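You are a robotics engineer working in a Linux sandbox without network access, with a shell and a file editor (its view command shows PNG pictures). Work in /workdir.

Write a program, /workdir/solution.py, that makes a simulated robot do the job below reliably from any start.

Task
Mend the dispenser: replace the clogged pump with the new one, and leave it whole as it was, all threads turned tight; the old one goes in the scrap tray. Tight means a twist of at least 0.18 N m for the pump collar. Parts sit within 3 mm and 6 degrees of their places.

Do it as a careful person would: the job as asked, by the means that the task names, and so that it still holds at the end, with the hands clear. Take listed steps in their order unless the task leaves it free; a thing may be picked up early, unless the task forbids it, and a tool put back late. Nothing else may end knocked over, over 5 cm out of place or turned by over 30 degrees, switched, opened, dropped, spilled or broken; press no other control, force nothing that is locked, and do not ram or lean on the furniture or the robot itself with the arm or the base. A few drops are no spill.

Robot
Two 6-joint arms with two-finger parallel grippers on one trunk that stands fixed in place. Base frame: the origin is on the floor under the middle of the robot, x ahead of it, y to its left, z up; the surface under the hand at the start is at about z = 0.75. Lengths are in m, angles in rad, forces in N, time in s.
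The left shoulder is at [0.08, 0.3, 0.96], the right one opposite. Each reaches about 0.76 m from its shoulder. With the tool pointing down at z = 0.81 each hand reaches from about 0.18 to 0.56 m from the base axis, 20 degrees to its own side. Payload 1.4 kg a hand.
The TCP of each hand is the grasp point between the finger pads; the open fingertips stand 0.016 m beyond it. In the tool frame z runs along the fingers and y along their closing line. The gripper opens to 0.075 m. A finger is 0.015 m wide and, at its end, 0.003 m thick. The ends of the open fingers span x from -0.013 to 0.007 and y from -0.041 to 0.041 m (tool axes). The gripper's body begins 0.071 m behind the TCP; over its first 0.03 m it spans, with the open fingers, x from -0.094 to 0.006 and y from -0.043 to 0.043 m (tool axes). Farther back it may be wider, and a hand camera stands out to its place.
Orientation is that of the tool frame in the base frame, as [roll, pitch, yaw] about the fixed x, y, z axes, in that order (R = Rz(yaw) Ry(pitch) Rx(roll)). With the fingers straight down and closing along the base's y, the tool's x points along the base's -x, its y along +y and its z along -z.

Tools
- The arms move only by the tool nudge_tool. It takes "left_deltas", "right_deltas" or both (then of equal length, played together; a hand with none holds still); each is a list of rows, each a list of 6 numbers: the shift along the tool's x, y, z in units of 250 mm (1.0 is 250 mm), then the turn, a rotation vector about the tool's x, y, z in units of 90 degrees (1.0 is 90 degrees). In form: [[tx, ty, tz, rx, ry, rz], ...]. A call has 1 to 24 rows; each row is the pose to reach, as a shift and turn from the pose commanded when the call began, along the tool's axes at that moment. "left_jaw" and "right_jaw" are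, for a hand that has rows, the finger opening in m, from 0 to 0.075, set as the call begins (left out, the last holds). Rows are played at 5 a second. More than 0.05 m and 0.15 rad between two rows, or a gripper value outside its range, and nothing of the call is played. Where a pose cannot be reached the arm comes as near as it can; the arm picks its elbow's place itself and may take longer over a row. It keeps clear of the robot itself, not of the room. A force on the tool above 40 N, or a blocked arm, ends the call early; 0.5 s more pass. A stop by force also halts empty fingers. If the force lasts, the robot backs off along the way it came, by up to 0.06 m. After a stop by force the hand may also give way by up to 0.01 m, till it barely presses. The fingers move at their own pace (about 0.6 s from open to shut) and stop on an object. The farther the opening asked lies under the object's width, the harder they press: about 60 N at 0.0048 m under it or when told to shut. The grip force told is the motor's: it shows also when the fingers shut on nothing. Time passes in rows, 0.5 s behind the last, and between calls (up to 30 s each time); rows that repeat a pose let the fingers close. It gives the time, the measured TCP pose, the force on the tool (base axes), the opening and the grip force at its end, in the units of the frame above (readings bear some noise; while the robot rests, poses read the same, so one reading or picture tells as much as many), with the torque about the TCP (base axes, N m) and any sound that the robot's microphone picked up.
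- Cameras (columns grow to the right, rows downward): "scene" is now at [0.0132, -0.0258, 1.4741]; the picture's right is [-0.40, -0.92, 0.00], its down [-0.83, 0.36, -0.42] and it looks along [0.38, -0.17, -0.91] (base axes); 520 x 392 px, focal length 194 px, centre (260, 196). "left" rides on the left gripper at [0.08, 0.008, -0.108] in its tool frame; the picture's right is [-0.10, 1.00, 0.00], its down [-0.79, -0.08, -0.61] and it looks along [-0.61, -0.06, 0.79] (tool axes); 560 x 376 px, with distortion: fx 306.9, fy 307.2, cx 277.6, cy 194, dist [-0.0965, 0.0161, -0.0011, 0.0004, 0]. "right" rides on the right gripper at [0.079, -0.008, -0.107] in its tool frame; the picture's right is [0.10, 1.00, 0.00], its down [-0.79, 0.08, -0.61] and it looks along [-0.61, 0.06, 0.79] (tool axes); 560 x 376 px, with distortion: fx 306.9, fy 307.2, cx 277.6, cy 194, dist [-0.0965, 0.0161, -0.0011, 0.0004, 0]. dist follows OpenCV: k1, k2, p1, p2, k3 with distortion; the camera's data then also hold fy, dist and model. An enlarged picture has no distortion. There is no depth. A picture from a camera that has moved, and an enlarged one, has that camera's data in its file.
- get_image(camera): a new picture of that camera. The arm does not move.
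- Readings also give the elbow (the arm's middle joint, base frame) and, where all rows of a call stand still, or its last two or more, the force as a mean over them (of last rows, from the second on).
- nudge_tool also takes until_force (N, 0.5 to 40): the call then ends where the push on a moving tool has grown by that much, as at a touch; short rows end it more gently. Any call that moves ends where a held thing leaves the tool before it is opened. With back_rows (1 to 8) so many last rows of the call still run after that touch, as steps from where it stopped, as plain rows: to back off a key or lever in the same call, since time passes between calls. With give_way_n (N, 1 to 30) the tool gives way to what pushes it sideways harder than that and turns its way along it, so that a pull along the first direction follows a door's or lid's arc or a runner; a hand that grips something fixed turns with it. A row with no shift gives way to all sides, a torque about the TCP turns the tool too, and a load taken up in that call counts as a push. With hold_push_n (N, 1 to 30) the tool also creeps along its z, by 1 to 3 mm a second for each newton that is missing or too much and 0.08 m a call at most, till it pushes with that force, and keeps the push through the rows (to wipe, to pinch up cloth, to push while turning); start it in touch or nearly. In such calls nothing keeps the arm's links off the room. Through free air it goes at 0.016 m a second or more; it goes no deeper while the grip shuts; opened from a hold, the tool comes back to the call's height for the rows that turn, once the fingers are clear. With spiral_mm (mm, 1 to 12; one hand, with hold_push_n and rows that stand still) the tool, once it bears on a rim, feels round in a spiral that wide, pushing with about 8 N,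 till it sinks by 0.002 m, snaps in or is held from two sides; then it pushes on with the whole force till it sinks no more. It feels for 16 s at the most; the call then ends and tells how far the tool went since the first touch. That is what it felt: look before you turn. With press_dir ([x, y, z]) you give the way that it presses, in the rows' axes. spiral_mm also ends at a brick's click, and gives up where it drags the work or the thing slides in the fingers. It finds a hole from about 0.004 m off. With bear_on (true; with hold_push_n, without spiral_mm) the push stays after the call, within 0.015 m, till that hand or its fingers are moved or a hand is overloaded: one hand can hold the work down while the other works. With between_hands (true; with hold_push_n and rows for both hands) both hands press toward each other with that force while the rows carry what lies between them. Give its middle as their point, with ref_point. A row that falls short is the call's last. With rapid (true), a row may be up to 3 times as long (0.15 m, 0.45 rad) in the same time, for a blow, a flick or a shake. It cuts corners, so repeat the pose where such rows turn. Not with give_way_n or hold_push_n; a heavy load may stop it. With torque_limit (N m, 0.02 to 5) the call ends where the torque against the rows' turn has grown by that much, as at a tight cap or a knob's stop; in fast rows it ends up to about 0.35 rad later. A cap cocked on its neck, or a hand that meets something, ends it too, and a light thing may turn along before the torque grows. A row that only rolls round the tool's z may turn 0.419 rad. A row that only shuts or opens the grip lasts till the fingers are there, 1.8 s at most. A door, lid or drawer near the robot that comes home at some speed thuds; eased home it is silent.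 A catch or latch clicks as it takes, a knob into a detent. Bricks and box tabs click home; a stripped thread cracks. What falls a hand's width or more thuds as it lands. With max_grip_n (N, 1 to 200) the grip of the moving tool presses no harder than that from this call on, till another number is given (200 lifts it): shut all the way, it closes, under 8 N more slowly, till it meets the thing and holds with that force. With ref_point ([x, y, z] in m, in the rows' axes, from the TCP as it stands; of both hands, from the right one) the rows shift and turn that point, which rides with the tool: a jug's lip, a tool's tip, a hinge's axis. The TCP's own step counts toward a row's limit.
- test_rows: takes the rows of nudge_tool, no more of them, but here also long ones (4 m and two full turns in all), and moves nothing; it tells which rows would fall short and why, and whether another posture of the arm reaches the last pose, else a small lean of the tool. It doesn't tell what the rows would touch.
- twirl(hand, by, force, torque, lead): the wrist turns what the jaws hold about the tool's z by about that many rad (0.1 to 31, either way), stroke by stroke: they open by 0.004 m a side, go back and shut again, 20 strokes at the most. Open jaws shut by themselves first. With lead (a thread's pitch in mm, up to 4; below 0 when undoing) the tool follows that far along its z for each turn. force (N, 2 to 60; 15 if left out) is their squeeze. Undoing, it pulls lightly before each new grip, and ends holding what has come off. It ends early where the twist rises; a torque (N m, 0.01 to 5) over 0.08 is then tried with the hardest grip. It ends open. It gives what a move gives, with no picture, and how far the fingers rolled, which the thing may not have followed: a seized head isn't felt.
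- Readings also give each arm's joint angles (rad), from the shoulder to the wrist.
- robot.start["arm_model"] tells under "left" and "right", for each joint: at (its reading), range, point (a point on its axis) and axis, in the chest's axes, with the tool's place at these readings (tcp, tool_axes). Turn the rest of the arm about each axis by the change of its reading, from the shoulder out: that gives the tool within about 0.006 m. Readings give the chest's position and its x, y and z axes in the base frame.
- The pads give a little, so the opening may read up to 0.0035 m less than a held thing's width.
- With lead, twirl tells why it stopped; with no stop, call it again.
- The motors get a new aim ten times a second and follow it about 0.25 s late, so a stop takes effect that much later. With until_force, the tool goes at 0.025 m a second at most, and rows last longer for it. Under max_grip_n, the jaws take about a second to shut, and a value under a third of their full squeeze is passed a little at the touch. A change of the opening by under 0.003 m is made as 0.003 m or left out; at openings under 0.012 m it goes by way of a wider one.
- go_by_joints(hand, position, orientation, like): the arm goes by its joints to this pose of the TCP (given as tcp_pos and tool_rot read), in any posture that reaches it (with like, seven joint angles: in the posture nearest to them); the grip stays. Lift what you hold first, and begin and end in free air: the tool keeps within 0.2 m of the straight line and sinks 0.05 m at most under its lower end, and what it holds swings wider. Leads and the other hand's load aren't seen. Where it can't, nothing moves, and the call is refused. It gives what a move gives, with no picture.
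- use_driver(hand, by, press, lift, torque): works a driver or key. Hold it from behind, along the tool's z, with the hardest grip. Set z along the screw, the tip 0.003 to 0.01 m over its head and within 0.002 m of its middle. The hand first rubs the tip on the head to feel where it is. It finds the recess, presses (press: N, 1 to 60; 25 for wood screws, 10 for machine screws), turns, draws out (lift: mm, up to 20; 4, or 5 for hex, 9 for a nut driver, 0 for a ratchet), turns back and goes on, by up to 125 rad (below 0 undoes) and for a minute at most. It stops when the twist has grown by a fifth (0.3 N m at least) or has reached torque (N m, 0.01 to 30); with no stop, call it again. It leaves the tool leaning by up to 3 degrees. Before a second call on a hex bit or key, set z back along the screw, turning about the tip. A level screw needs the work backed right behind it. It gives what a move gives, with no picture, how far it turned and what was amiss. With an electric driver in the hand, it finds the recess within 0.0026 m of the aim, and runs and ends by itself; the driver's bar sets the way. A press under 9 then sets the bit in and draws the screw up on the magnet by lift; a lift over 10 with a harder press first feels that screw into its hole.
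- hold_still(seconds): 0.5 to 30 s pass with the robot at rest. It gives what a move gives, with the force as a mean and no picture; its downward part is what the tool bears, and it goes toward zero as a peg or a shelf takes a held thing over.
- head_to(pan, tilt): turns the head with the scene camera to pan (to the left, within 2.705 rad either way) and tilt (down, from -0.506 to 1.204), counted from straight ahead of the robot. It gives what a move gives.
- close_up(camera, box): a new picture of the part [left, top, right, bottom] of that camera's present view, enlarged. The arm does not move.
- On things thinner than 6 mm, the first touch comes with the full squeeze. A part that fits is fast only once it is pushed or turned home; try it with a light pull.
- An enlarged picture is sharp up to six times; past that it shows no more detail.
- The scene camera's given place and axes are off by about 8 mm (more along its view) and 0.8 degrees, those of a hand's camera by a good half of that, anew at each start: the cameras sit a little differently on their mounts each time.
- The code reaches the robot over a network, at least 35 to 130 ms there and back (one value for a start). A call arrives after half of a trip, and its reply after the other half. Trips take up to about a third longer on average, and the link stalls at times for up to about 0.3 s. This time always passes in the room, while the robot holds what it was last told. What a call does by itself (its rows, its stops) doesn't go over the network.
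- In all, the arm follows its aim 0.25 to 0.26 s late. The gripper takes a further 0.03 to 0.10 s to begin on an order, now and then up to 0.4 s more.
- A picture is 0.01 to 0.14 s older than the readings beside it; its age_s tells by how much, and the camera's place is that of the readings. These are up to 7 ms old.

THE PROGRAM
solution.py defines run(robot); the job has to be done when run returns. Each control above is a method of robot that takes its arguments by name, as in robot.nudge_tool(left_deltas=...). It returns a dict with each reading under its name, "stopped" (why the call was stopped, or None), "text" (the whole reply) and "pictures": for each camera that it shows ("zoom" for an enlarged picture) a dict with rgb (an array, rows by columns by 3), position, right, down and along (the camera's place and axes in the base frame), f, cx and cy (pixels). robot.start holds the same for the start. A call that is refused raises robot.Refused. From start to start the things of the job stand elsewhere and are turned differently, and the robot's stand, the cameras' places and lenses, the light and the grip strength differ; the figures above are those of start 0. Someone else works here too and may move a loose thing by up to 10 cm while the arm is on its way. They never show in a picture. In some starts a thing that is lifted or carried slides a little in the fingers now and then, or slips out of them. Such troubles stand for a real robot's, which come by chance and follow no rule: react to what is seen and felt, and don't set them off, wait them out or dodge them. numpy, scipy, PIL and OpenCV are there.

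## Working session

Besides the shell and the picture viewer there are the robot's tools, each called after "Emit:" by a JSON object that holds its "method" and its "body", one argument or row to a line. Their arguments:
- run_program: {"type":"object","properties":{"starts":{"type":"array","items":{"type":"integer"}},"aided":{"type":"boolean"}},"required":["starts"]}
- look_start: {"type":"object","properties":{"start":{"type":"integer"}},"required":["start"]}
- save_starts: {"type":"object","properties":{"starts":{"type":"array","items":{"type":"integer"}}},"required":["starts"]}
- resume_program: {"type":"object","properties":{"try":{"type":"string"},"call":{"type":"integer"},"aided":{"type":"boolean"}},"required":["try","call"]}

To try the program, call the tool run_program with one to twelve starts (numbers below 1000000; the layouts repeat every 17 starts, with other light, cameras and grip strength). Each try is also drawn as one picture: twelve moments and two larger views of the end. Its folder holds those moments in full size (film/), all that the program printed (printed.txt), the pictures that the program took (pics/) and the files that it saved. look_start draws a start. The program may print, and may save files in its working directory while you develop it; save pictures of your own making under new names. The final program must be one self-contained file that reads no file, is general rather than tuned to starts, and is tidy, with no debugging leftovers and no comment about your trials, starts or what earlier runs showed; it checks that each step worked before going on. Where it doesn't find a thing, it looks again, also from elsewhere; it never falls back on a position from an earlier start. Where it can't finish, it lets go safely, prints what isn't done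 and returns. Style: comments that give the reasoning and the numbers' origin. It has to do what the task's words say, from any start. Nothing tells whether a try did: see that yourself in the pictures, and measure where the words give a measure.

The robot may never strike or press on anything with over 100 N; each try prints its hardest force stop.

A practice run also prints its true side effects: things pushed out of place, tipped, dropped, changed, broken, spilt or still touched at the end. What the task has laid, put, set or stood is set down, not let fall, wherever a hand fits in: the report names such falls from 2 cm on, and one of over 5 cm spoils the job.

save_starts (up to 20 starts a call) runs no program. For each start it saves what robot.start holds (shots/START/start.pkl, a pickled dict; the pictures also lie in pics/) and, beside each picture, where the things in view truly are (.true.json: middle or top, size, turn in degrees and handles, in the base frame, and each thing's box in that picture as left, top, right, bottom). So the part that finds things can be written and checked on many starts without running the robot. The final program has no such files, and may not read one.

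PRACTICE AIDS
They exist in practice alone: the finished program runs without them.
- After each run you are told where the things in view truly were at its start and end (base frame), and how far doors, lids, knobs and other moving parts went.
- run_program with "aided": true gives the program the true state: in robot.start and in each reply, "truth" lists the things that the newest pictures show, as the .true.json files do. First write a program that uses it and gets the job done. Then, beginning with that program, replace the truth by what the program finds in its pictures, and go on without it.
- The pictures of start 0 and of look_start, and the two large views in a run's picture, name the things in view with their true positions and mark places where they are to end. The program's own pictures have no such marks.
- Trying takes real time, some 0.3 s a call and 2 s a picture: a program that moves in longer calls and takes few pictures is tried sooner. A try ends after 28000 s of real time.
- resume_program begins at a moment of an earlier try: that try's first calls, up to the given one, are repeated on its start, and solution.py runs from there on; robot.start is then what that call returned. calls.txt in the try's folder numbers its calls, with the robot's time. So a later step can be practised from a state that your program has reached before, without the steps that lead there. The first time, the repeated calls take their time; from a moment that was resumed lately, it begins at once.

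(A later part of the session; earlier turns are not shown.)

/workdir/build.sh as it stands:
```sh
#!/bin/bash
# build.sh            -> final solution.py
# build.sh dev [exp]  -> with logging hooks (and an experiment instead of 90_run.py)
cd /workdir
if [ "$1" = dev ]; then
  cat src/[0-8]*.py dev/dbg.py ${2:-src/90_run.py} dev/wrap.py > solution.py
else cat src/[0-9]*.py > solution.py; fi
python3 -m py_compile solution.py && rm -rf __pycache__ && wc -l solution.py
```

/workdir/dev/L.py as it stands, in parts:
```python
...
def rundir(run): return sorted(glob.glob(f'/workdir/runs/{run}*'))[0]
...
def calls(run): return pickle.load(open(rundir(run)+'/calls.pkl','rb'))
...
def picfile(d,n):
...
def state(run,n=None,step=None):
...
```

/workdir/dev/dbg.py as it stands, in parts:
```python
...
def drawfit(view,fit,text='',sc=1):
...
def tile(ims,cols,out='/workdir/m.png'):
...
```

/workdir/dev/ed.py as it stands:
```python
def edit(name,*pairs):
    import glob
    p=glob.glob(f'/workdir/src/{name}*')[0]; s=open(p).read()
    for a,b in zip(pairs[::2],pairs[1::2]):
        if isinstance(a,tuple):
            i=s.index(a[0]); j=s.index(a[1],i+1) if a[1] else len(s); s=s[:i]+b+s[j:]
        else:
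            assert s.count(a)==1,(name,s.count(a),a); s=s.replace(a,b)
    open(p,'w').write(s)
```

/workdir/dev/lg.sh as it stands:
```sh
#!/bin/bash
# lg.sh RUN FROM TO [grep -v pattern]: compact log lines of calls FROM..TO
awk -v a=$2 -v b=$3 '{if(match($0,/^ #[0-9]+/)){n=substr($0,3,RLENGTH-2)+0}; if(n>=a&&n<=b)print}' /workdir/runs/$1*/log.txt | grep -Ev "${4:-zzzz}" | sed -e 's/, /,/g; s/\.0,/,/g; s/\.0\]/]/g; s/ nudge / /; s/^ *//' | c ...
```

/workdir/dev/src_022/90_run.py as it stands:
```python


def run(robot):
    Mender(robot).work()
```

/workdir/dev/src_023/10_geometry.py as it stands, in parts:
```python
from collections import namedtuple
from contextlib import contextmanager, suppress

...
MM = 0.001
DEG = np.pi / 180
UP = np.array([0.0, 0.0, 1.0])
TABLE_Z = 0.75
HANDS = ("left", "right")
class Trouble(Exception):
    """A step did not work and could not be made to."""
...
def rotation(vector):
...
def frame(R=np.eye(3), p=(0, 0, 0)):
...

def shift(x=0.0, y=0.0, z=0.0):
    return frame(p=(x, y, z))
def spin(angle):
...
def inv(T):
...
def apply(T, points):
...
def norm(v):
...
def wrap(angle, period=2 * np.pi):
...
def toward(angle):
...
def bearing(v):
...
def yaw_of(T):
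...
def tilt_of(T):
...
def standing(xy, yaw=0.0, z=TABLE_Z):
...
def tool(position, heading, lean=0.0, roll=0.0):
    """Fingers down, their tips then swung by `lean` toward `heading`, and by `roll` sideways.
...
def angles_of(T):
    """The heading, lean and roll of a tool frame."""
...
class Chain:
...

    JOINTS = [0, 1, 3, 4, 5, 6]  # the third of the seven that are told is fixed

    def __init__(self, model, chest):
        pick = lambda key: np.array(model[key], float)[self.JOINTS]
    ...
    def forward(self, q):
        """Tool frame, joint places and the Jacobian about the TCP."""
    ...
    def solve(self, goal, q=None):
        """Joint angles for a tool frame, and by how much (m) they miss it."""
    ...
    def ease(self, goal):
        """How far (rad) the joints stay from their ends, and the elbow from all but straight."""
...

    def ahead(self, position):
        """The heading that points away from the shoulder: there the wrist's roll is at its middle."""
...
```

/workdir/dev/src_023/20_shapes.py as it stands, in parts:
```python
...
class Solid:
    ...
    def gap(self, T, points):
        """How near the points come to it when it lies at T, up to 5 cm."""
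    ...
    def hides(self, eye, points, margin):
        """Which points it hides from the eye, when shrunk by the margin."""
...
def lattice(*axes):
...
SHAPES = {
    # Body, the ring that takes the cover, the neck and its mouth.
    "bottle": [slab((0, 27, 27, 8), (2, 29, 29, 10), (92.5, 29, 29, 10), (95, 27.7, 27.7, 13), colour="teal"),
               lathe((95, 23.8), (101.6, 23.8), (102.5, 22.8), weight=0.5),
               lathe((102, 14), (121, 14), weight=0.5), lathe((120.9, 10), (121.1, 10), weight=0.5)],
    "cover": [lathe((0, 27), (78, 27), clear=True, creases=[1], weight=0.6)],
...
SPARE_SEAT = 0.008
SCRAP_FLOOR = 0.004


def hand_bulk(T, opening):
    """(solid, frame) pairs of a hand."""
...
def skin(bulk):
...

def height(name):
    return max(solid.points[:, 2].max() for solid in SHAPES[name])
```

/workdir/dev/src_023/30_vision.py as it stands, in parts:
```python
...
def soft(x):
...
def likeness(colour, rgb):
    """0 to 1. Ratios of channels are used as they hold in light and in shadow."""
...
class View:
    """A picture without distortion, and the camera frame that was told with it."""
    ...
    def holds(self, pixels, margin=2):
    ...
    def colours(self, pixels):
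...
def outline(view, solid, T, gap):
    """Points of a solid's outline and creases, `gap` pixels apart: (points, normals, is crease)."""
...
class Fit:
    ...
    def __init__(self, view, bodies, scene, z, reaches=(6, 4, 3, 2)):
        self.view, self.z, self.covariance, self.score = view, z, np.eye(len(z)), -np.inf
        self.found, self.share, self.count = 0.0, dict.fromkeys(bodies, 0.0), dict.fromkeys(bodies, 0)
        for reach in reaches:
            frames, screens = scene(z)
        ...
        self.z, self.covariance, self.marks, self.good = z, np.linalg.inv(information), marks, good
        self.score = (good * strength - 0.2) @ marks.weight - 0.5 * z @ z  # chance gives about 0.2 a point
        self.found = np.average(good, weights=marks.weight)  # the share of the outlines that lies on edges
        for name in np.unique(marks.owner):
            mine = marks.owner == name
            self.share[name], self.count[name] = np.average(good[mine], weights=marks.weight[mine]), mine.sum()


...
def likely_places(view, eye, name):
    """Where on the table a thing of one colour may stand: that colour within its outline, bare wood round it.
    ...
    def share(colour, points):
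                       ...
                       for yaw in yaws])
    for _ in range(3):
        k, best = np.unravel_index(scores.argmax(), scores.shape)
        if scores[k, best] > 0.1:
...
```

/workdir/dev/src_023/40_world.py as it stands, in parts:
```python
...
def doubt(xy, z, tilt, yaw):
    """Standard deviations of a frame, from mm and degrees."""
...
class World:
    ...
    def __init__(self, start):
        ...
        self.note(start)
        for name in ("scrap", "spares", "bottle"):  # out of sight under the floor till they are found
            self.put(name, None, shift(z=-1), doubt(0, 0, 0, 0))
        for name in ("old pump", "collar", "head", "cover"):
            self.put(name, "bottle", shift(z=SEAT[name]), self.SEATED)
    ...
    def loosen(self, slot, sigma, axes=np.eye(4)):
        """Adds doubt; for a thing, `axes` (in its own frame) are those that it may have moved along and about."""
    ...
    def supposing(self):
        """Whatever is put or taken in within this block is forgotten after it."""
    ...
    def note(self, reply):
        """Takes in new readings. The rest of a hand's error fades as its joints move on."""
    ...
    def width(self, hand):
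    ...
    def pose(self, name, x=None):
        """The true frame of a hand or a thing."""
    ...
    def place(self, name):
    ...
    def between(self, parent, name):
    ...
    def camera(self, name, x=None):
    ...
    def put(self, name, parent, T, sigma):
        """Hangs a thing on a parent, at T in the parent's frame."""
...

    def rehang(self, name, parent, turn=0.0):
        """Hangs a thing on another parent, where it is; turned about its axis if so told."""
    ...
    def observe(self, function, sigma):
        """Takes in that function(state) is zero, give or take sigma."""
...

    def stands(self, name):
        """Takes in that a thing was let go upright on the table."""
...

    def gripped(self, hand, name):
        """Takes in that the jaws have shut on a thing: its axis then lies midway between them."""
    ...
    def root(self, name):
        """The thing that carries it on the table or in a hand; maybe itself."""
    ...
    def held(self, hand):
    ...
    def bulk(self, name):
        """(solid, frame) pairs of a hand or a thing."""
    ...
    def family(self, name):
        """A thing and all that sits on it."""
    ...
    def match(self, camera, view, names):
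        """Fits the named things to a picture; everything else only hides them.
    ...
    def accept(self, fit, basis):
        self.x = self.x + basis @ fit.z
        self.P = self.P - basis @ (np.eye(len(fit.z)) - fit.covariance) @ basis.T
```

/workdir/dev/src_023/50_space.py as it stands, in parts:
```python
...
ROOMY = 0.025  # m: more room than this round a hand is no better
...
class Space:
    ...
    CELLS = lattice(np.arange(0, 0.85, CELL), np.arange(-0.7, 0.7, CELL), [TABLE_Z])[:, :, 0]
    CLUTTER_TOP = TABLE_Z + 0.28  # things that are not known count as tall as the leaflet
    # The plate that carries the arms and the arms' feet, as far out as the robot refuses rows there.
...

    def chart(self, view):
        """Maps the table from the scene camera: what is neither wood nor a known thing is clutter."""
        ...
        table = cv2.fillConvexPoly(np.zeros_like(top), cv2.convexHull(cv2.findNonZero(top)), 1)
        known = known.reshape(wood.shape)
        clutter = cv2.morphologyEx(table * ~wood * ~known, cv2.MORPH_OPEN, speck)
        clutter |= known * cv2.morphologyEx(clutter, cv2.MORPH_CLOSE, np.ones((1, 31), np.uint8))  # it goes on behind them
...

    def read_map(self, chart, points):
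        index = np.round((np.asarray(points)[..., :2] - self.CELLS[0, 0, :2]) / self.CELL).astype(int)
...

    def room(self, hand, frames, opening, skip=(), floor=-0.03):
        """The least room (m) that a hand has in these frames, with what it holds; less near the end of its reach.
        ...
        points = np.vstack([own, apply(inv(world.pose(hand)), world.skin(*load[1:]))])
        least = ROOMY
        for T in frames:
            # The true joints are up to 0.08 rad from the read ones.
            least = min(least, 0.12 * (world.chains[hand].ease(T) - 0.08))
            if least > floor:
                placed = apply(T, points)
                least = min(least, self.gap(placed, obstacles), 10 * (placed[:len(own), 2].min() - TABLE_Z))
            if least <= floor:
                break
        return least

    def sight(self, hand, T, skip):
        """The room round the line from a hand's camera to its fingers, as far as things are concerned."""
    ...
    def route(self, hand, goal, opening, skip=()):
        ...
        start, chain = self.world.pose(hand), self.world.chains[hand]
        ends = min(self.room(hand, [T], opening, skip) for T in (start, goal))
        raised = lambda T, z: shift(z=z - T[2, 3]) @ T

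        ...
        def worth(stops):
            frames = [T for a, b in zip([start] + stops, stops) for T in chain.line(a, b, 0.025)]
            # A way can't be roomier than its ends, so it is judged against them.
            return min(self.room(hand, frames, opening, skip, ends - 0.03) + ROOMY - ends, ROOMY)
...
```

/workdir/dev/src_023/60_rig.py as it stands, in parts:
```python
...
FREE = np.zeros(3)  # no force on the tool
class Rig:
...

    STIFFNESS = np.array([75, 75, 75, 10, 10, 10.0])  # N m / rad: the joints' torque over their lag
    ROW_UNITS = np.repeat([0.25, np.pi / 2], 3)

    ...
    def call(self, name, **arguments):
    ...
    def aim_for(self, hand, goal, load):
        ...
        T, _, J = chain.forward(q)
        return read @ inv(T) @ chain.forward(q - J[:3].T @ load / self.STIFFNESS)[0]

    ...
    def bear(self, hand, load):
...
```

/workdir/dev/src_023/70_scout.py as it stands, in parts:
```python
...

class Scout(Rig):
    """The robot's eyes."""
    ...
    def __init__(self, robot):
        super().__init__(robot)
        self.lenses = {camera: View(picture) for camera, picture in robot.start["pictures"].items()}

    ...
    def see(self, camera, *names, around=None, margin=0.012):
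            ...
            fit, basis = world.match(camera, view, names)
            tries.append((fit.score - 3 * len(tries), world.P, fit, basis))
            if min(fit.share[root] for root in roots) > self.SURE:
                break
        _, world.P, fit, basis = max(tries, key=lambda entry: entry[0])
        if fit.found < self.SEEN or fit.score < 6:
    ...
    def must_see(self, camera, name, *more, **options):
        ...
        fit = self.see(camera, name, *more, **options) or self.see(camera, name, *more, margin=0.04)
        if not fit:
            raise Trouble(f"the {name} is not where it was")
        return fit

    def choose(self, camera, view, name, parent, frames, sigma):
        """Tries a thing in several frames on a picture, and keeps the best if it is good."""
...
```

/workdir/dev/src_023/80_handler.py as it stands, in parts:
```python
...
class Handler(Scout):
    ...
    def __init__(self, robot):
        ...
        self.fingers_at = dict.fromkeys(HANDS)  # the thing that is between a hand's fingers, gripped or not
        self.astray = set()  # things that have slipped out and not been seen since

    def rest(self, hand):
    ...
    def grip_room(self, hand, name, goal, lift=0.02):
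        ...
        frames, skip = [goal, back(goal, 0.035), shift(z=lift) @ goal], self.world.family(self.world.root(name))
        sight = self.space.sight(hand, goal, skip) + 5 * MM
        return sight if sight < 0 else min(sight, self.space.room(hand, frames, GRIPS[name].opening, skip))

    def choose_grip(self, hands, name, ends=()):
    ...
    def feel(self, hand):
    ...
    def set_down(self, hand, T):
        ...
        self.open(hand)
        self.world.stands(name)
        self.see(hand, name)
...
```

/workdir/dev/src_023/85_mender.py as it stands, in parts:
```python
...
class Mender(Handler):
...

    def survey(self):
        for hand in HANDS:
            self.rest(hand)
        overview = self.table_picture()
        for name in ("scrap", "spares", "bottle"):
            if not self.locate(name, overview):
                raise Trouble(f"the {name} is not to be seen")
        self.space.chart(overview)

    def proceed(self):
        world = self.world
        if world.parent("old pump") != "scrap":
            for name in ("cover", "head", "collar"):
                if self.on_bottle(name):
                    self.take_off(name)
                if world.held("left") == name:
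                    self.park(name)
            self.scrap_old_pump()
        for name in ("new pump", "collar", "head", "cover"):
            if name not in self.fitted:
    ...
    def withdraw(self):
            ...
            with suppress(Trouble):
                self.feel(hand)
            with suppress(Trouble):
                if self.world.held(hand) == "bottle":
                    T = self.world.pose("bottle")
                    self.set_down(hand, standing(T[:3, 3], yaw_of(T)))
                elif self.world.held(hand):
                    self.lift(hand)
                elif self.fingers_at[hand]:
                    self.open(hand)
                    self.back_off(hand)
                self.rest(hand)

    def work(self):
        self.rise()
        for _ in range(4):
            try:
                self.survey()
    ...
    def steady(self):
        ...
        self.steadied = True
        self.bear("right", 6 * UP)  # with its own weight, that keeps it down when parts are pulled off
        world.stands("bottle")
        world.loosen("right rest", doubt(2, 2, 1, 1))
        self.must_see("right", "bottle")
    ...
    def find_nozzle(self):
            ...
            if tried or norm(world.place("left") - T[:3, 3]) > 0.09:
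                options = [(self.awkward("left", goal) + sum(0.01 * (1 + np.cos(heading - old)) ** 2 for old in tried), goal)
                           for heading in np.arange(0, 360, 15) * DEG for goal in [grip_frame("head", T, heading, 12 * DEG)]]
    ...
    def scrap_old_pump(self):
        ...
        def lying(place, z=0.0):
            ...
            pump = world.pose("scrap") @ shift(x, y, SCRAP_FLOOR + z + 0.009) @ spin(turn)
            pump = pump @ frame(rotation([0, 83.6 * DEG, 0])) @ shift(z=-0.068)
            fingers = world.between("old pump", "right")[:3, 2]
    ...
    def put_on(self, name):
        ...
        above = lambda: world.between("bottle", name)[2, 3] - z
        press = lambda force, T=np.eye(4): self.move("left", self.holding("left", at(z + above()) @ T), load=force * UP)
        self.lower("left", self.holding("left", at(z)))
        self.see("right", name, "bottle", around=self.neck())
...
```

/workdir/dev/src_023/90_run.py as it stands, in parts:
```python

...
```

View /workdir/m.png

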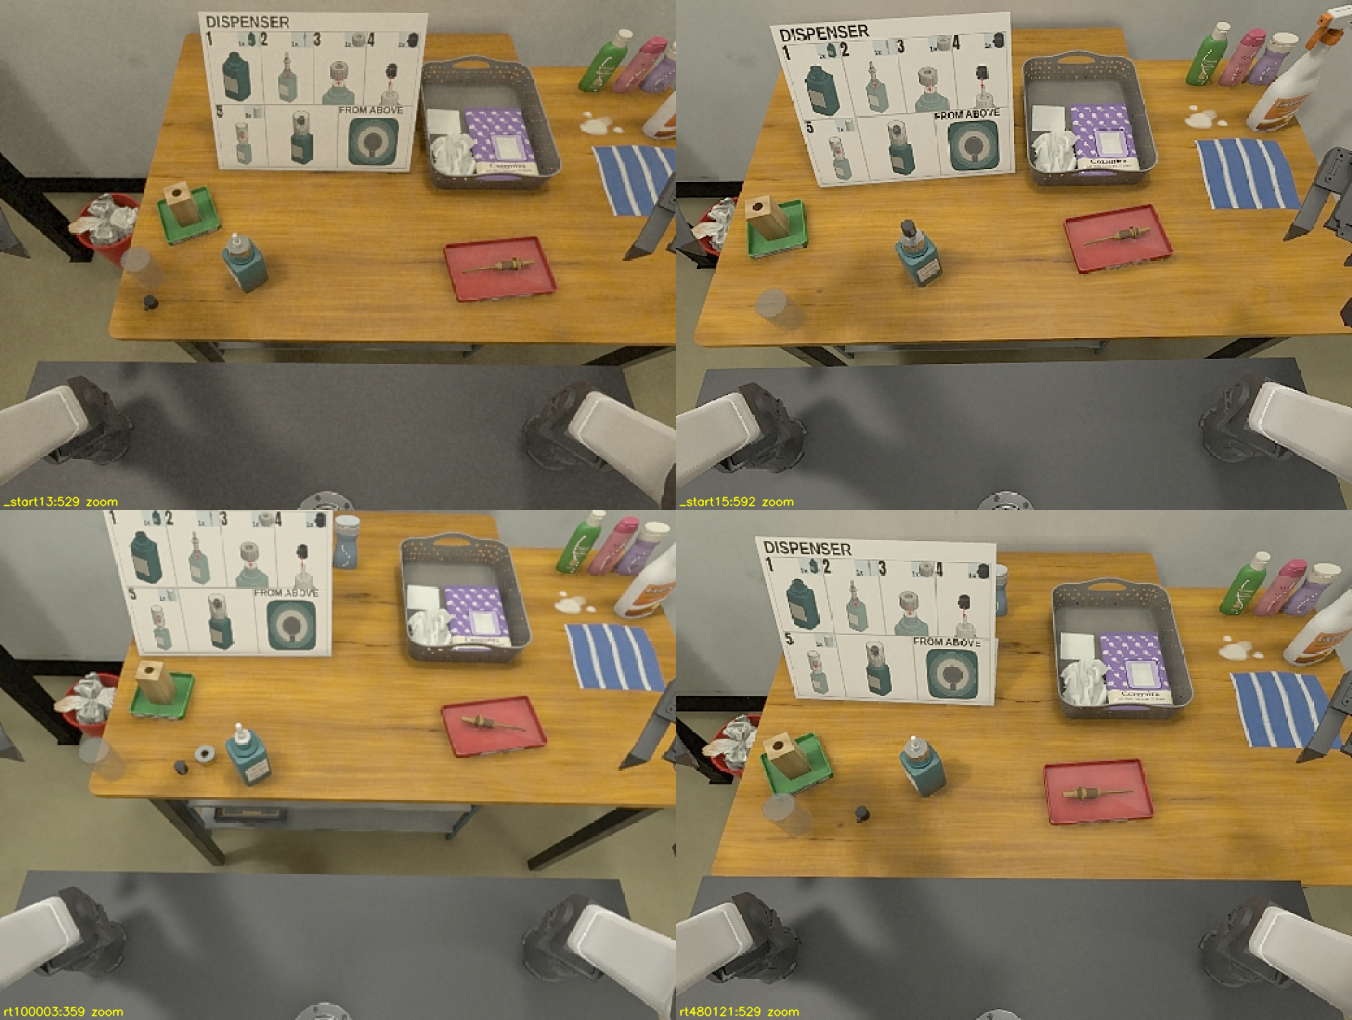

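```bash
cd /workdir/dev; cat > /tmp/e1.py <<'EOF'
from ed import edit
edit('10',
'from collections import namedtuple\n','from collections import Counter, namedtuple\n',
'''def shift(x=0.0''','''def tip(angle):
    return frame(rotation([0, angle, 0]))


def shift(x=0.0''',
'''    JOINTS = [0, 1, 3, 4, 5, 6]  # the third of the seven that are told is fixed
''','''    JOINTS = [0, 1, 3, 4, 5, 6]  # the third of the seven that are told is fixed
    STIFFNESS = np.array([75, 75, 75, 10, 10, 10.0])  # N m / rad: the joints' torque over their lag
''',
'''    def ahead(self, position):''','''    def softness(self, goal):
        """How far (m) the tool gives way up or down for each newton."""
        levers = self.forward(self.solve(goal)[0])[2][2]
        return levers @ (levers / self.STIFFNESS)

    def ahead(self, position):''')
edit('20',
('def height(name):',None),'''def resting(name, T):
    """The frame T raised or lowered so that the thing touches the table."""
    return shift(z=TABLE_Z - min(apply(T, solid.points)[:, 2].min() for solid in SHAPES[name])) @ T


def attitudes(name):
    """The ways in which a loose part can come to rest, each as a turned frame."""
    headings = np.arange(0, 360, 30) * DEG
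    if "pump" in name:
        return [spin(heading + more) @ tip(PUMP_LYING) for heading in headings for more in (0, 15 * DEG)]
    rolls = (23 * DEG, 157 * DEG) if name == "head" else (0,)  # the head rolls till its nozzle touches
    return [tip(0), tip(np.pi)] + [spin(heading) @ tip(np.pi / 2) @ spin(roll) for heading in headings for roll in rolls]


''',
'SCRAP_FLOOR = 0.004\n','SCRAP_FLOOR = 0.004\nPUMP_LYING = 83.6 * DEG  # from upright, when it lies on its flange and the end of its tube\n')
edit('30',
'''        self.found, self.share, self.count = 0.0, dict.fromkeys(bodies, 0.0), dict.fromkeys(bodies, 0)
''','''        self.found, self.share, self.gain = 0.0, dict.fromkeys(bodies, 0.0), dict.fromkeys(bodies, 0.0)
''',
'''        self.score = (good * strength - 0.2) @ marks.weight - 0.5 * z @ z  # chance gives about 0.2 a point
''','''        gains = (good * strength - 0.2) * marks.weight  # chance gives about 0.2 a point
        self.score = gains.sum() - 0.5 * z @ z
''',
'''            self.share[name], self.count[name] = np.average(good[mine], weights=marks.weight[mine]), mine.sum()
''','''            self.share[name], self.gain[name] = np.average(good[mine], weights=marks.weight[mine]), gains[mine].sum()
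''',
('    for _ in range(3):\n        k, best = np.unravel_index',None),'''    least = max(0.1, scores.max() / 2)
    for _ in range(3):
        k, best = np.unravel_index(scores.argmax(), scores.shape)
        if scores[k, best] > least:
            yield standing(places[best], yaws[k])
        scores[:, norm(places - places[best]) < 0.05] = 0

''')
edit('40',
'''        for name in ("scrap", "spares", "bottle"):  # out of sight under the floor till they are found
            self.put(name, None, shift(z=-1), doubt(0, 0, 0, 0))
''','''        for name, y in (("scrap", -0.2), ("spares", 0.2), ("bottle", 0)):  # to be looked for ahead of the robot
            self.lose(name, shift(0.45, y))
''',
'''    def rehang(self''','''    def lose(self, name, T):
        """Keeps a thing out of sight and out of the way till it is found: under the floor where it last was."""
        self.put(name, None, standing(T[:3, 3], yaw_of(T), -1), doubt(0, 0, 0, 0))

    def rehang(self''',
('    def stands(self','    def gripped('),'''    def rests(self, name, T):
        """Takes in that a thing rests on the table, as high and as tilted as the frame T."""
        self.rehang(name, None)
        self.loosen(name, doubt(1, 3, 2, 1))
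        self.observe(lambda x: (self.pose(name, x) - T)[2], [0.1 * DEG] * 3 + [0.2 * MM])

''',
'''        self.P = self.P - basis @ (np.eye(len(fit.z)) - fit.covariance) @ basis.T

''','''        self.P = self.P - basis @ (np.eye(len(fit.z)) - fit.covariance) @ basis.T
''')
edit('50',
('    def chart(self, view):','        speck = '),'''    def glance(self, camera, view):
        """Cell by cell of the table: its colour in a picture, whether it is in it, and whether a known thing hides it."""
        world, eye = self.world, self.world.camera(camera)
        pixels, known = view.pixels(apply(inv(eye), self.CELLS)), False
        for name in [*world.things, *HANDS]:
            for solid, T in world.bulk(name)[:3 if name == camera else None]:  # a camera doesn't hide its own view
                known |= solid.hides(apply(inv(T), eye[:3, 3]), apply(inv(T), self.CELLS.reshape(-1, 3)), -0.01)
        return view.colours(pixels), view.holds(pixels), known.reshape(self.CELLS.shape[:2])

    def strays(self, camera, view, near):
        """Patches of the table that were bare and are now less yellow than wood, as all parts are; the near ones first."""
        rgb, shown, known = self.glance(camera, view)
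        free = shown & ~known & (self.to_edge > 0.005) & (self.to_clutter > 0.01)
        if not free.any():
            return
        yellow = np.log((rgb[..., 1] + 4) / (rgb[..., 2] + 4))
        odd = cv2.GaussianBlur(free * soft((0.75 * np.median(yellow[free]) - yellow) / 0.05), (0, 0), 2)
        for _ in range(4):
            k = np.unravel_index((odd / (0.2 + norm((self.CELLS - near)[..., :2]))).argmax(), odd.shape)
            patch = odd * (norm(self.CELLS - self.CELLS[k]) < 0.04)
            if odd[k] > 0.1:
                yield np.tensordot(patch, self.CELLS) / patch.sum()
            odd -= patch

    def chart(self, view):
        """Maps the table from the scene camera: what is neither wood nor a known thing is clutter."""
        rgb, shown, known = self.glance("scene", view)
        wood = shown & (likeness("wood", rgb) > 0.5)
''',
'''        known = known.reshape(wood.shape)
''','',
('    def room(self','    def sight('),'''    def rooms(self, hand, frames, opening, skip=()):
        """The room (m) that a hand has in each frame, with what it holds; less near the end of its reach.

        skip: names that don't count as obstacles."""
        world = self.world
        load = world.family(hand)
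        obstacles = self.obstacles([*load, *skip])
        own = skin(hand_bulk(np.eye(4), opening))
        points = np.vstack([own, apply(inv(world.pose(hand)), world.skin(*load[1:]))])
        for T in frames:
            reach = 0.12 * (world.chains[hand].ease(T) - 0.08)  # the true joints are up to 0.08 rad from the read ones
            placed = apply(T, points)
            yield reach if reach < -0.03 else min(reach, self.gap(placed, obstacles),
                                                  10 * (placed[:len(own), 2].min() - TABLE_Z))

    def room(self, hand, frames, opening, skip=()):
        """The least of those, as far as it matters."""
        least = ROOMY
        for room in self.rooms(hand, frames, opening, skip):
            least = min(least, room)
            if least < -0.01:
                break
        return least

''',
'''        ends = min(self.room(hand, [T], opening, skip) for T in (start, goal))
''','''        ends = np.array(list(self.rooms(hand, [start, goal], opening, skip)))
''',
('            # A way can\'t be roomier than its ends',None),'''            least = ROOMY
            for T, room in zip(frames, self.rooms(hand, frames, opening, skip)):
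                if room < min(*ends, 0.004) - 0.004:
                    return -np.inf
                # Near a tight end no way is roomy, so there it is judged against that end.
                hoped = min(ROOMY, *(ends + 0.25 * norm((np.array([start, goal]) - T)[:, :3, 3])))
                least = min(least, ROOMY + room - hoped)
            return least

        return best(routes, worth, complaint=f"the {hand} hand has no free way")
''')
edit('60',
'''    STIFFNESS = np.array([75, 75, 75, 10, 10, 10.0])  # N m / rad: the joints' torque over their lag
''','''    WIND_UP = 0.055  # m that the command may lead the tool; from 0.06 m the robot takes the arm for blocked
''',
'self.STIFFNESS','chain.STIFFNESS')
edit('70',
'''        self.lenses = {camera''','''        self.astray = {"scrap", "spares", "bottle"}  # things that have to be looked for
        self.lenses = {camera''',
'''            tries.append((fit.score - 3 * len(tries), world.P, fit, basis))
            if min(fit.share[root] for root in roots) > self.SURE:
                break
''','''            if len(tries) < 2 or fit.found > self.SURE:  # so wide a search always finds something
                tries.append((fit.score - 3 * len(tries), world.P, fit, basis))
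            if min(fit.share[root] for root in roots) > self.SURE:
                break
''',
'''        if not fit:
            raise Trouble(f"the {name} is not where''','''        if not fit:
            if self.world.parent(self.world.root(name)) is None:
                self.astray.add(self.world.root(name))
            raise Trouble(f"the {name} is not where''',
('    def choose(self',None),'''    def choose(self, camera, name, suspects, sigma, least=SEEN):
        """Tries a thing in several (picture, parent, frame) places. Keeps the best and returns its frame if it is good."""
        world, tries = self.world, []
        with world.supposing():
            for view, parent, T in suspects:
                world.put(name, parent, T, sigma)
                fit, basis = world.match(camera, view, world.family(world.root(name)))
                if min(fit.found, fit.share[name]) > least and fit.gain[name] > 6:
                    tries.append((fit.gain[name] - 0.5 * fit.z @ fit.z, parent, T, fit, basis))
        if tries:
            _, parent, T, fit, basis = max(tries, key=lambda entry: entry[0])
            world.put(name, parent, T, sigma)
            world.accept(fit, basis)
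            return T
        return None

    def table_picture(self):
        """The part of the table that the hands reach, and a little more."""
        self.call("head_to", pan=0, tilt=1.1)
        self.whole_picture("scene")  # for where the camera is now
        return self.picture("scene", lattice([0.17, 0.7], [-0.62, 0.56], [TABLE_Z]).reshape(-1, 3), 0)

    def suspects(self, camera, overview, name):
        """Lists of frames on the table in which a lost thing may be, one for each likely place."""
        eye, last = self.world.camera(camera), self.world.pose(name)
        if SHAPES[name][0].colour:
            for T in likely_places(overview, eye, name):
                if name == "bottle":  # of a square's four like turns, the last known one is kept
                    off = yaw_of(last) - yaw_of(T)
                    T = T @ spin(off - wrap(off, np.pi / 2))
                yield [T @ spin(turn * DEG) for turn in range(-45, 45, 15)]  # a fit finds its way from 8 degrees off
            return
        thickest = SHAPES[name][1 if "pump" in name else 0].middle
        frames = [resting(name, spin(yaw_of(last)) @ T) for T in attitudes(name)]
        for patch in self.space.strays(camera, overview, last[:3, 3]):
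            ray, middles = eye[:3, 3] - patch, [apply(T, thickest) for T in frames]
            yield [shift(*patch + ray * (middle - patch)[2] / ray[2] - middle) @ T for middle, T in zip(middles, frames)]

    def locate(self, camera, overview, name):
        """Finds a lost thing by its colour and then by its outline. Tells whether it did."""
        world, suspects = self.world, []
        for frames in self.suspects(camera, overview, name):
            view = self.picture(camera, skin([(solid, T) for T in frames for solid in SHAPES[name]]), 0.04)
            suspects += [(view, None, T) for T in frames]
        # The height is left loose at first: an outline that is 1 % too large would put it 7 mm too near.
        T = self.choose(camera, name, suspects, doubt(10, 5, 0.5, 8))
        if T is not None:
            world.loosen(name, doubt(3, 3, 0, 2))
            world.rests(name, T)
            self.astray.discard(name)
        return T is not None

    def lookouts(self, place):
        """Takes a hand, high over all things, to one side of a place after the other. Yields the hand."""
        tried = [bearing(place)]  # the head's camera has looked that way
        for _ in range(3):
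            options = [(novelty(heading, tried), (hand, tool([*(place - distance * toward(heading))[:2], 1.05], heading, lean)))
                       for hand in HANDS if not self.world.held(hand) for heading in np.arange(0, 360, 15) * DEG
                       for distance, lean in ((0.11, 0), (0.2, 15 * DEG), (0.3, 25 * DEG))]
            hand, goal = best(options, lambda option: self.space.room(option[0], option[1:], 0.075), 0,
                              "there is no other side to look from")
            tried.append(angles_of(goal)[0])
            self.travel(hand, goal, jaw=0.075)
            yield hand

''',
'''class Scout(Rig):''','''def novelty(heading, tried):
    """A cost for looking in much the same direction as before."""
    return sum(0.01 * (1 + np.cos(heading - old)) ** 2 for old in tried)


class Scout(Rig):''')
edit('80',
'''        self.astray = set()  # things that have slipped out and not been seen since
''','',
'''        sight = self.space.sight(hand, goal, skip) + 5 * MM
        return sight if sight < 0 else min(sight, self.space.room(hand, frames, GRIPS[name].opening, skip))
''','''        room = self.space.sight(hand, goal, skip) + 5 * MM
        if name == "bottle":  # far out, the arm can't be wound up enough to lift it
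            room = min(room, self.WIND_UP - BOTTLE_WEIGHT * self.world.chains[hand].softness(frames[2]))
        return room if room < 0 else min(room, self.space.room(hand, frames, GRIPS[name].opening, skip))
''',
'''        self.feel(hand)
        self.must_see(hand, self.world.held(hand))
''','''        self.feel(hand)
        world, name = self.world, self.world.held(hand)
        fit = self.see(hand, name)
        if not fit or fit.found < self.SURE:  # it may have swung between the pads
            view, T = self.picture(hand, world.skin(name), 0.04), world.between(hand, name)
            swung = [(view, hand, tip(angle * DEG) @ T) for angle in range(-90, 91, 15) if angle]
            if self.choose(hand, name, swung, doubt(3, 3, 6, 2), self.SURE) is None and not fit:
                self.must_see(hand, name)
''',
'self.world.stands(name)','self.world.rests(name, T)')
edit('85',
('    def survey(self):','    def proceed('),'''    def survey(self):
        """Stands back and looks for what is not where it was: from the head, and else with the hands' cameras."""
        world = self.world
        for hand in HANDS:
            self.rest(hand)
        overview = self.table_picture()
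        for name in world.things:
            if world.parent(name) is None and (name in self.astray or not self.see("scene", name)):
                self.astray.add(name)
                world.lose(name, world.pose(name))
        for name in [name for name in world.things if name in self.astray]:
            if not self.locate("scene", overview, name):
                if not any(self.locate(hand, self.whole_picture(hand), name) for hand in self.lookouts(world.place(name))):
                    raise Trouble(f"the {name} is not to be seen")
                for hand in HANDS:
                    self.rest(hand)
        self.space.chart(overview)

''',
'''                    self.back_off(hand)
                self.rest(hand)
''','''                    self.back_off(hand)
                # Up first, as something may now stand beside the hand.
                above = shift(z=0.06) @ self.world.pose(hand)
                if above[2, 3] < 0.95 and self.space.room(hand, [above], self.world.width(hand)) > 0:
                    self.move(hand, above, load=FREE)
                self.rest(hand)
''',
'''        self.bear("right", 6 * UP)  # with its own weight, that keeps it down when parts are pulled off
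        world.stands("bottle")
''','''        # About 5 N, with its own weight, keep it down when parts are pulled off.
        self.bear("right", 0.8 * self.WIND_UP / world.chains["right"].softness(world.pose("right")) * UP)
        world.rests("bottle", standing(T[:3, 3]))
''',
'''sum(0.01 * (1 + np.cos(heading - old)) ** 2 for old in tried), goal)''','''novelty(heading, tried), goal)''',
'''pump @ frame(rotation([0, 83.6 * DEG, 0])) @''','''pump @ tip(PUMP_LYING) @''',
'''        press = lambda force, T=np.eye(4): self.move("left", self.holding("left", at(z + above()) @ T), load=force * UP)
''','''
        def press(force, T=np.eye(4)):
            with suppress(Trouble):  # a hard push may end as a blocked arm
                self.move("left", self.holding("left", at(z + above()) @ T), load=force * UP)

''')
EOF
python3 /tmp/e1.py
sed -i "s/def shares(fit): return .*/def shares(fit): return ' '.join('%s %.2f\/%d'%(n,fit.share[n],fit.gain[n]) for n in fit.share)/" dbg.py
cd ..; ./build.sh dev; grep -n "count\[" -r src dev/*.py | head; grep -n "height(" src/*
```

```text
1930 solution.py
src/70_scout.py:71:        if fit.found < self.SEEN or fit.share[name] < self.SEEN or fit.count[name] < 20:
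src/30_vision.py:192:            self.share[name], self.count[name] = np.average(good[mine], weights=marks.weight[mine]), mine.sum()
dev/reg.py:13:            w.accept(fit,b); out[run,n]=(fit.found,fit.score,{k:inv(w.camera(e['camera']))@w.pose(k) for k in e['names'] if fit.count[k]>15})
src/20_shapes.py:137:def height(name):Traceback (most recent call last):
  File "/tmp/e1.py", line 1, in <module>
    from ed import edit
ModuleNotFoundError: No module named 'ed'
```

```bash
cd /workdir/dev; PYTHONPATH=. python3 /tmp/e1.py; cd ..; ./build.sh dev; grep -n "count\[" -r src; sed -i 's/fit.count\[k\]>15/fit.gain[k]>6/' dev/reg.py
cat > dev/s5.py <<'EOF'
# offline test of search on stored survey pictures: s5.py RUN:n:name (n = call of the overview)
from L import *
def viewat(run,n):
    d=rundir(run); f=picfile(d,n); j=json.load(open(f[:-4]+'.json')); return View(dict(j,rgb=cv2.imread(f)[...,::-1]))
ims=[]
for a in sys.argv[1:]:
    run,n0,n,name=a.split(':'); m=state(run,int(n0)); w=m.world
    C=calls(run); w.note(C[int(n)-3][2]); v=viewat(run,int(n)); w.scene_told=v.told; m.lenses['scene']=v
    def pic(camera,points,margin):  # digital zoom of the overview
        c=v.pixels(apply(inv(w.camera('scene')),points)).mean(0); k=3.
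        M=np.float32([[k,0,260-k*c[0]],[0,k,196-k*c[1]]]); rgb=cv2.warpAffine(v.rgb,M,(520,392),flags=cv2.INTER_CUBIC)
        ce=k*(v.centre-c)+[260,196]+.5
        return View(dict(rgb=rgb,f=v.f*k,cx=ce[0],cy=ce[1],right=v.told[:3,0],down=v.told[:3,1],along=v.told[:3,2],position=v.told[:3,3]))
    m.picture=pic
    for o in list(w.things):
        if w.parent(o) is None:
            f=m.see('scene',o); print('  ',o,f and '%.2f'%f.found,end='')
    print(); old=w.place(name); w.lose(name,w.pose(name))
    P=list(m.space.strays('scene',v,w.place(name))); t=time.time()
    ok=m.locate('scene',v,name); print(run,name,'old',old,'strays',np.array(P)[:,:2].round(3).tolist(),ok,(w.place(name)*1e3).round(),tilt_of(w.pose(name))/DEG,'%.0fs'%(time.time()-t))
    if ok:
        vv=pic('scene',w.skin(name),0); ims.append(cv2.resize(drawfit(vv,w.match('scene',vv,[name])[0]),None,fx=.6,fy=.6))
tile(ims,3)
EOF
cd dev; ls ../runs/023_start13/pics | tail -3; python3 s5.py 023_start13:524:529:head 023_start15:587:592:cover 023_start100003:354:359:collar 023_start480121:524:529:head 023_start912345:592:597:cover
```

```text
2055 solution.py
657_zoom.png
658_zoom.json
658_zoom.png
   scrap 0.61   spares 0.66   bottle 0.63   head None   cover None
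023_start13 head old [0.36 0.25 0.75] strays [[0.301, 0.334], [0.25, -0.115], [0.257, -0.062], [0.234, 0.007]] True [294. 326. 750.] 2.64945098046653e-05 9s
   scrap 0.70   spares 0.66   bottle 0.76   cover None
023_start15 cover old [0.36 0.41 0.75] strays [[0.303, 0.425], [0.271, 0.388], [0.349, 0.562], [0.455, 0.561]] True [430. 530. 750.] 2.219811480254158e-05 6s
   scrap 0.62   spares 0.50   bottle 0.77   collar None   head 0.76   cover 0.55
023_start100003 collar old [0.45 0.28 0.75] strays [[0.425, 0.248], [0.547, 0.466], [0.602, 0.471], [0.494, 0.466]] True [413. 241. 750.] 3.7038428749901766e-05 5s
   scrap 0.55   spares 0.73   bottle 0.77   head None   cover 0.64
023_start480121 head old [0.37 0.28 0.75] strays [[0.301, 0.262], [0.198, -0.026], [0.213, 0.052], [0.235, -0.074]] True [293. 255. 750.] 1.7990127040434818e-05 10s
   scrap 0.73   spares 0.71   bottle 0.69   cover None
023_start912345 cover old [0.33 0.35 0.75] strays [[0.35, 0.319], [0.322, 0.282], [0.496, 0.403], [0.352, 0.4]] True [440. 388. 777.] 89.99993516112293 6s
```

View /workdir/m.png

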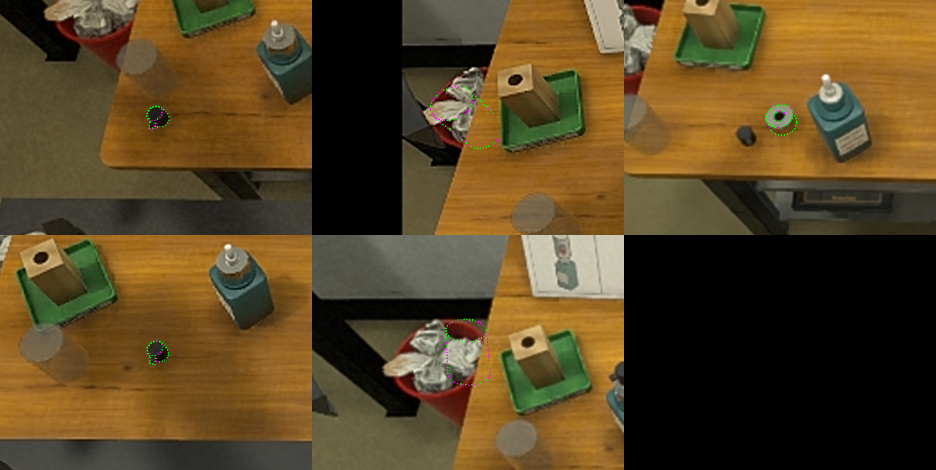

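```bash
cd /workdir/dev; cat > /tmp/e2.py <<'EOF'
from ed import edit
edit('50',
('    def glance(self','    def read_map('),'''    def hidden(self, camera, bulk, margin=0.0):
        """The cells of the table that lie behind these solids for a camera."""
        eye, cells = self.world.camera(camera)[:3, 3], self.CELLS.reshape(-1, 3)
        masks = [solid.hides(apply(inv(T), eye), apply(inv(T), cells), -margin) for solid, T in bulk]
        return np.any(masks, 0).reshape(self.CELLS.shape[:2])

    def glance(self, camera, view):
        """Cell by cell: the colour in a picture, whether that is on the table, and whether a known thing hides it."""
        world = self.world
        pixels = view.pixels(apply(inv(world.camera(camera)), self.CELLS))
        rgb = view.colours(pixels)
        wood = np.uint8(view.holds(pixels) & (likeness("wood", rgb) > 0.5))
        _, labels, stats, _ = cv2.connectedComponentsWithStats(cv2.morphologyEx(wood, cv2.MORPH_OPEN, self.SPECK))
        if len(stats) < 2:
            raise Trouble("the table is not in sight")
        top = np.uint8(labels == 1 + stats[1:, cv2.CC_STAT_AREA].argmax())
        table = cv2.fillConvexPoly(np.zeros_like(top), cv2.convexHull(cv2.findNonZero(top)), 1)
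        # Of its own hand a camera sees only the fingers and their rack.
        bulk = [pair for name in [*world.things, *HANDS] for pair in world.bulk(name)[:3 if name == camera else None]]
        return rgb, table, self.hidden(camera, bulk, 0.01)

    def chart(self, view):
        """Maps the table from the scene camera: what is neither wood nor a known thing is clutter."""
        rgb, table, known = self.glance("scene", view)
        clutter = cv2.morphologyEx(table * (likeness("wood", rgb) < 0.5) * ~known, cv2.MORPH_OPEN, self.SPECK)
        # Where it is on both sides of a known thing, it goes on behind that.
        clutter |= known * cv2.morphologyEx(clutter, cv2.MORPH_CLOSE, np.ones((1, 31), np.uint8))
        distance = lambda mask: self.CELL * cv2.distanceTransform(mask, cv2.DIST_L2, 5)
        self.to_edge, self.to_clutter = distance(table), distance(1 - clutter) - distance(clutter)

    def patches(self, camera, view, name):
        """Where a lost part may be: for each new patch on the table, the frames in which it would look like that."""
        rgb, table, known = self.glance(camera, view)
        free = (table > 0) & ~known & (self.to_clutter > 0.015)
        yellow = np.log((rgb[..., 1] + 4) / (rgb[..., 2] + 4))
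        odd = free & (yellow < 0.75 * np.median(yellow[table > 0]))  # even the clear cover is a third less yellow than wood
        count, labels = cv2.connectedComponents(cv2.morphologyEx(np.uint8(odd), cv2.MORPH_OPEN, self.SPECK[:2, :2]))
        eye, thickest = self.world.camera(camera)[:3, 3], SHAPES[name][1 if "pump" in name else 0].middle
        found = []
        for patch in (labels == k for k in range(1, count) if (labels == k).sum() > 6):
            centre, tries = self.CELLS[patch].mean(0), []
            for T in attitudes(name):
                T = resting(name, spin(yaw_of(self.world.pose(name))) @ T)
                middle = apply(T, thickest)
                T = shift(*centre + (eye - centre) * (middle - centre)[2] / (eye - centre)[2] - middle) @ T
                outline = free & self.hidden(camera, [(solid, T) for solid in SHAPES[name]])
                tries.append(((outline & patch).sum() / (outline | patch).sum(), T))
            top = max(overlap for overlap, _ in tries)
            found.append((top, [T for overlap, T in tries if overlap > 0.6 * top]))
        found.sort(key=lambda entry: -entry[0])
        return [frames for top, frames in found[:3] if top > max(0.25, 0.6 * found[0][0])]

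''',
'''    CLUTTER_TOP =''','''    SPECK = np.ones((4, 4), np.uint8)  # knots and stains are under 2 cm across
    CLUTTER_TOP =''')
edit('70',
('    def suspects(self','        # The height is left'),'''    def locate(self, camera, overview, name):
        """Finds a lost thing by its colour and then by its outline. Tells whether it did."""
        world, places, suspects = self.world, [], []
        if SHAPES[name][0].colour:
            for T in likely_places(overview, world.camera(camera), name):
                if name == "bottle":  # of a square's four like turns, the last known one is kept
                    off = yaw_of(world.pose(name)) - yaw_of(T)
                    T = T @ spin(off - wrap(off, np.pi / 2))
                places.append([T @ spin(turn * DEG) for turn in range(-45, 45, 15)])  # a fit mends 8 degrees
        else:
            places = self.space.patches(camera, overview, name)
        for frames in places:
            view = self.picture(camera, skin([(solid, T) for T in frames for solid in SHAPES[name]]), 0.04)
            suspects += [(view, None, T) for T in frames]
''')
EOF
PYTHONPATH=. python3 /tmp/e2.py; sed -i "s/P=list(m.space.strays('scene',v,w.place(name))); t=time.time()/t=time.time(); P=m.space.patches('scene',v,name)/; s/np.array(P)\[:,:2\].round(3).tolist()/[(len(p),p[0][:2,3].round(3).tolist()) for p in P]/" s5.py;  python3 s5.py 023_start13:524:529:head 023_start13:524:529:cover 023_start15:587:592:cover 023_start100003:354:359:collar 023_start480121:524:529:head 023_start912345:592:597:cover
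```

```text
   scrap 0.61   spares 0.66   bottle 0.63   head None   cover None
023_start13 head old [0.36 0.25 0.75] strays [(26, [0.514, -0.603]), (26, [0.299, 0.332])] True [294. 326. 750.] 3.735198718021079e-05 8s
   scrap 0.61   spares 0.66   bottle 0.63   head None   cover None
023_start13 cover old [0.35 0.34 0.75] strays [(14, [0.362, 0.351])] True [353. 341. 750.] 0.00010824758996149006 2s
   scrap 0.70   spares 0.66   bottle 0.76   cover None
023_start15 cover old [0.36 0.41 0.75] strays [(14, [0.287, 0.407]), (14, [0.738, -0.618])] True [ 744. -628.  750.] 8.935710981884556e-05 5s
   scrap 0.62   spares 0.50   bottle 0.77   collar None   head 0.76   cover 0.55
023_start100003 collar old [0.45 0.28 0.75] strays [(14, [0.421, 0.247])] True [413. 241. 750.] 2.8826716089393242e-05 3s
   scrap 0.55   spares 0.73   bottle 0.77   head None   cover 0.64
023_start480121 head old [0.37 0.28 0.75] strays [(26, [0.298, 0.261])] True [294. 255. 750.] 2.1480510583046296e-05 5s
   scrap 0.73   spares 0.71   bottle 0.69   cover None
023_start912345 cover old [0.33 0.35 0.75] strays [(14, [0.333, 0.298])] False [  329.   350. -1000.] 0.0 3s
```

```bash
cd /workdir/dev; cat > /tmp/e3.py <<'EOF'
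from ed import edit
edit('50',
'free = (table > 0) & ~known & (self.to_clutter > 0.015)','free = (table > 0) & ~known & (self.to_edge > 0) & (self.to_clutter > 0.015)',
'''        found = []
''','''        last, found = self.world.pose(name), []
''',
'spin(yaw_of(self.world.pose(name))) @ T','spin(yaw_of(last)) @ T',
'''            found.append((top, [T for overlap, T in tries if overlap > 0.6 * top]))
''','''            near = 1 / (1 + (norm((centre - last[:3, 3])[:2]) / 0.3) ** 2)  # it is moved 0.1 m, or rolls a little farther
            found.append((top * near, [T for overlap, T in tries if overlap > 0.6 * top]))
''',
'max(0.25, 0.6 * found','max(0.2, 0.6 * found')
EOF
PYTHONPATH=. python3 /tmp/e3.py; cd ..; python3 dev/resume.py 023_start912345 592; cat > /tmp/b.py <<'EOF'
def go(m):
    m.astray=set(); m.rise=lambda:0; m.work()
EOF
python3 dev/resume.py 023_start912345 592 /tmp/b.py
```

```text
2067 solution.py
023_start912345 call 592
2065 solution.py
023_start912345 call 592
```

Emit:
{"method": "resume_program", "body": {
  "try": "023_start912345",
  "call": 592
}}

```text
start 912345: the program ran to its end; ended at 926 s after 122 calls; force stops 0; side effects: none; picture: runs/025_start912345/film.png
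truly, at the start (base frame, m): hand wash dispenser middle [0.408, 0.053, 0.81], turned -99.0 degrees; new pump middle [0.451, 0.292, 0.826], turned -67.0 degrees; pump head middle [0.404, 0.054, 0.904], turned -99.0 degrees; pump collar middle [0.408, 0.053, 0.867], turned -99.0 degrees; dust cover middle [0.408, 0.053, 0.884], turned -99.0 degrees; disp scrap top [0.37, -0.369, 0.754], turned -59.0 degrees; green spares tray middle [0.451, 0.292, 0.793], turned -67.0 degrees; scrap tray middle [0.37, -0.369, 0.759], turned -59.0 degrees; crumpled wet wipe middle [0.644, -0.276, 0.762], its own corners [[0.578, -0.237, 0.778], [0.61, -0.313, 0.753], [0.68, -0.33, 0.77], [0.669, -0.233, 0.753]], 54% lying open; pack of wet wipes middle [0.69, -0.392, 0.759]; leaflet middle [0.678, 0.12, 0.883], turned -93.0 degrees; plastic basket middle [0.723, -0.343, 0.788], turned -90.0 degrees; folded wet wipe middle [0.758, -0.27, 0.755], its own corners [[0.725, -0.232, 0.753], [0.724, -0.232, 0.753], [0.725, -0.233, 0.754], [0.726, -0.232, 0.754]], 27% lying open
truly, at the end (base frame, m): hand wash dispenser middle [0.406, 0.064, 0.81], turned -97.0 degrees; new pump middle [0.406, 0.063, 0.839], turned -49.0 degrees; pump head middle [0.401, 0.064, 0.904], turned -98.0 degrees; pump collar middle [0.406, 0.064, 0.867], turned 1.0 degrees; dust cover middle [0.406, 0.064, 0.884], turned -118.0 degrees; clogged pump middle [0.365, -0.372, 0.764], turned 146.0 degrees; disp scrap top [0.369, -0.369, 0.754], turned -59.0 degrees; scrap tray middle [0.369, -0.369, 0.759], turned -59.0 degrees; green spares tray middle [0.45, 0.292, 0.793], turned -67.0 degrees
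```

```bash
cd /workdir/dev; ./lg.sh 025_start912345 1 30 | grep -v "nudge\| l [0-9]*x\| r [0-9]*x" | cut -c1-110 | head -50; ./sum.sh 025; python3 show2.py 3 025_start912345:9 025_start912345:10
```

```text
#3 t783 head_ l  {'pan': 0,'tilt': 1.1} p [260.4,420.7,1000] F [0,-0.1,-0.4] Mz 0.05 w 66.0 g 0 
#6 look scene x3.9 z2 6 scrap 0.95/75 old pump 0.34/0
#7 look scene x3.9 z2 4 spares 0.92/61
#8 look scene x4.0 z2 3 bottle 0.62/19 collar 0.86/21 head 0.92/38 new pump 0.00/0
#8 look scene x4.0 z2 1 bottle 0.70/24 collar 0.85/21 head 0.88/36 new pump 0.00/0
#9 look scene x3.9 z2 0 cover 0.22/-8
#9 look scene x3.9 z2 0 cover 0.25/-7
#9 look scene x3.9 z2 7 cover 0.31/-1
#10 look scene x3.9 z2 3 cover 0.74/16
#10 look scene x3.9 z2 3 cover 0.55/8
#10 look scene x3.9 z2 0 cover 0.25/-4
#10 look scene x3.9 z2 0 cover 0.35/-1
#10 look scene x3.9 z2 0 cover 0.30/-4
#10 look scene x3.9 z2 0 cover 0.39/0
#10 look scene x3.9 z2 0 cover 0.27/-5
#10 look scene x3.9 z2 0 cover 0.32/-2
#10 look scene x3.9 z2 4 cover 0.35/0
#10 look scene x3.9 z2 0 cover 0.33/-2
#10 look scene x3.9 z2 0 cover 0.38/-3
#10 look scene x3.9 z2 0 cover 0.42/1
#10 look scene x3.9 z2 0 cover 0.26/-5
#10 look scene x3.9 z2 0 cover 0.31/-2
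= bottle est [364.4,137.2,750] yaw -55 tilt 0.0
= spares est [456.7,285.8,750.1] yaw 22 tilt 0.0
= scrap est [364.3,-374.9,749.9] yaw 120 tilt 0.0
>> put_on cover @10 t783
>> steady  @10 t783
#13 look right x1.3 z2 1 bottle 0.66/36 collar 0.90/17 head 0.91/28 new pump 1.00/9
#15 look right x1.2 z2 1 bottle 0.79/49 collar 0.87/8 head 1.00/27 new pump 0.86/3
#17 look right x1.4 z2 2 bottle 0.72/51 collar 0.78/9 head 1.00/11 new pump 0.86/3
#21 look right x1.2 z2 0 bottle 0.94/65 collar 0.89/10 head 0.85/11 new pump 0.00/0
#25 look right x1.0 z2 0 bottle 0.78/36 collar 0.93/8 head 1.00/7 new pump 1.00/0
= bottle est [364.4,136.9,750] yaw -55 tilt 0.0
>> fetch cover @25 t810
#27 look left x1.8 z2 0 cover 0.83/26
#29 look left x1.9 z2 1 cover 0.87/37
== 025_start912345 714 calls
025_start912345:9 [(-9, 0.22), (-8, 0.25), (-5, 0.31)]
025_start912345:10 [(15, 0.74), (7, 0.55), (-4, 0.25), (-2, 0.35), (-5, 0.3), (0, 0.39)]
```

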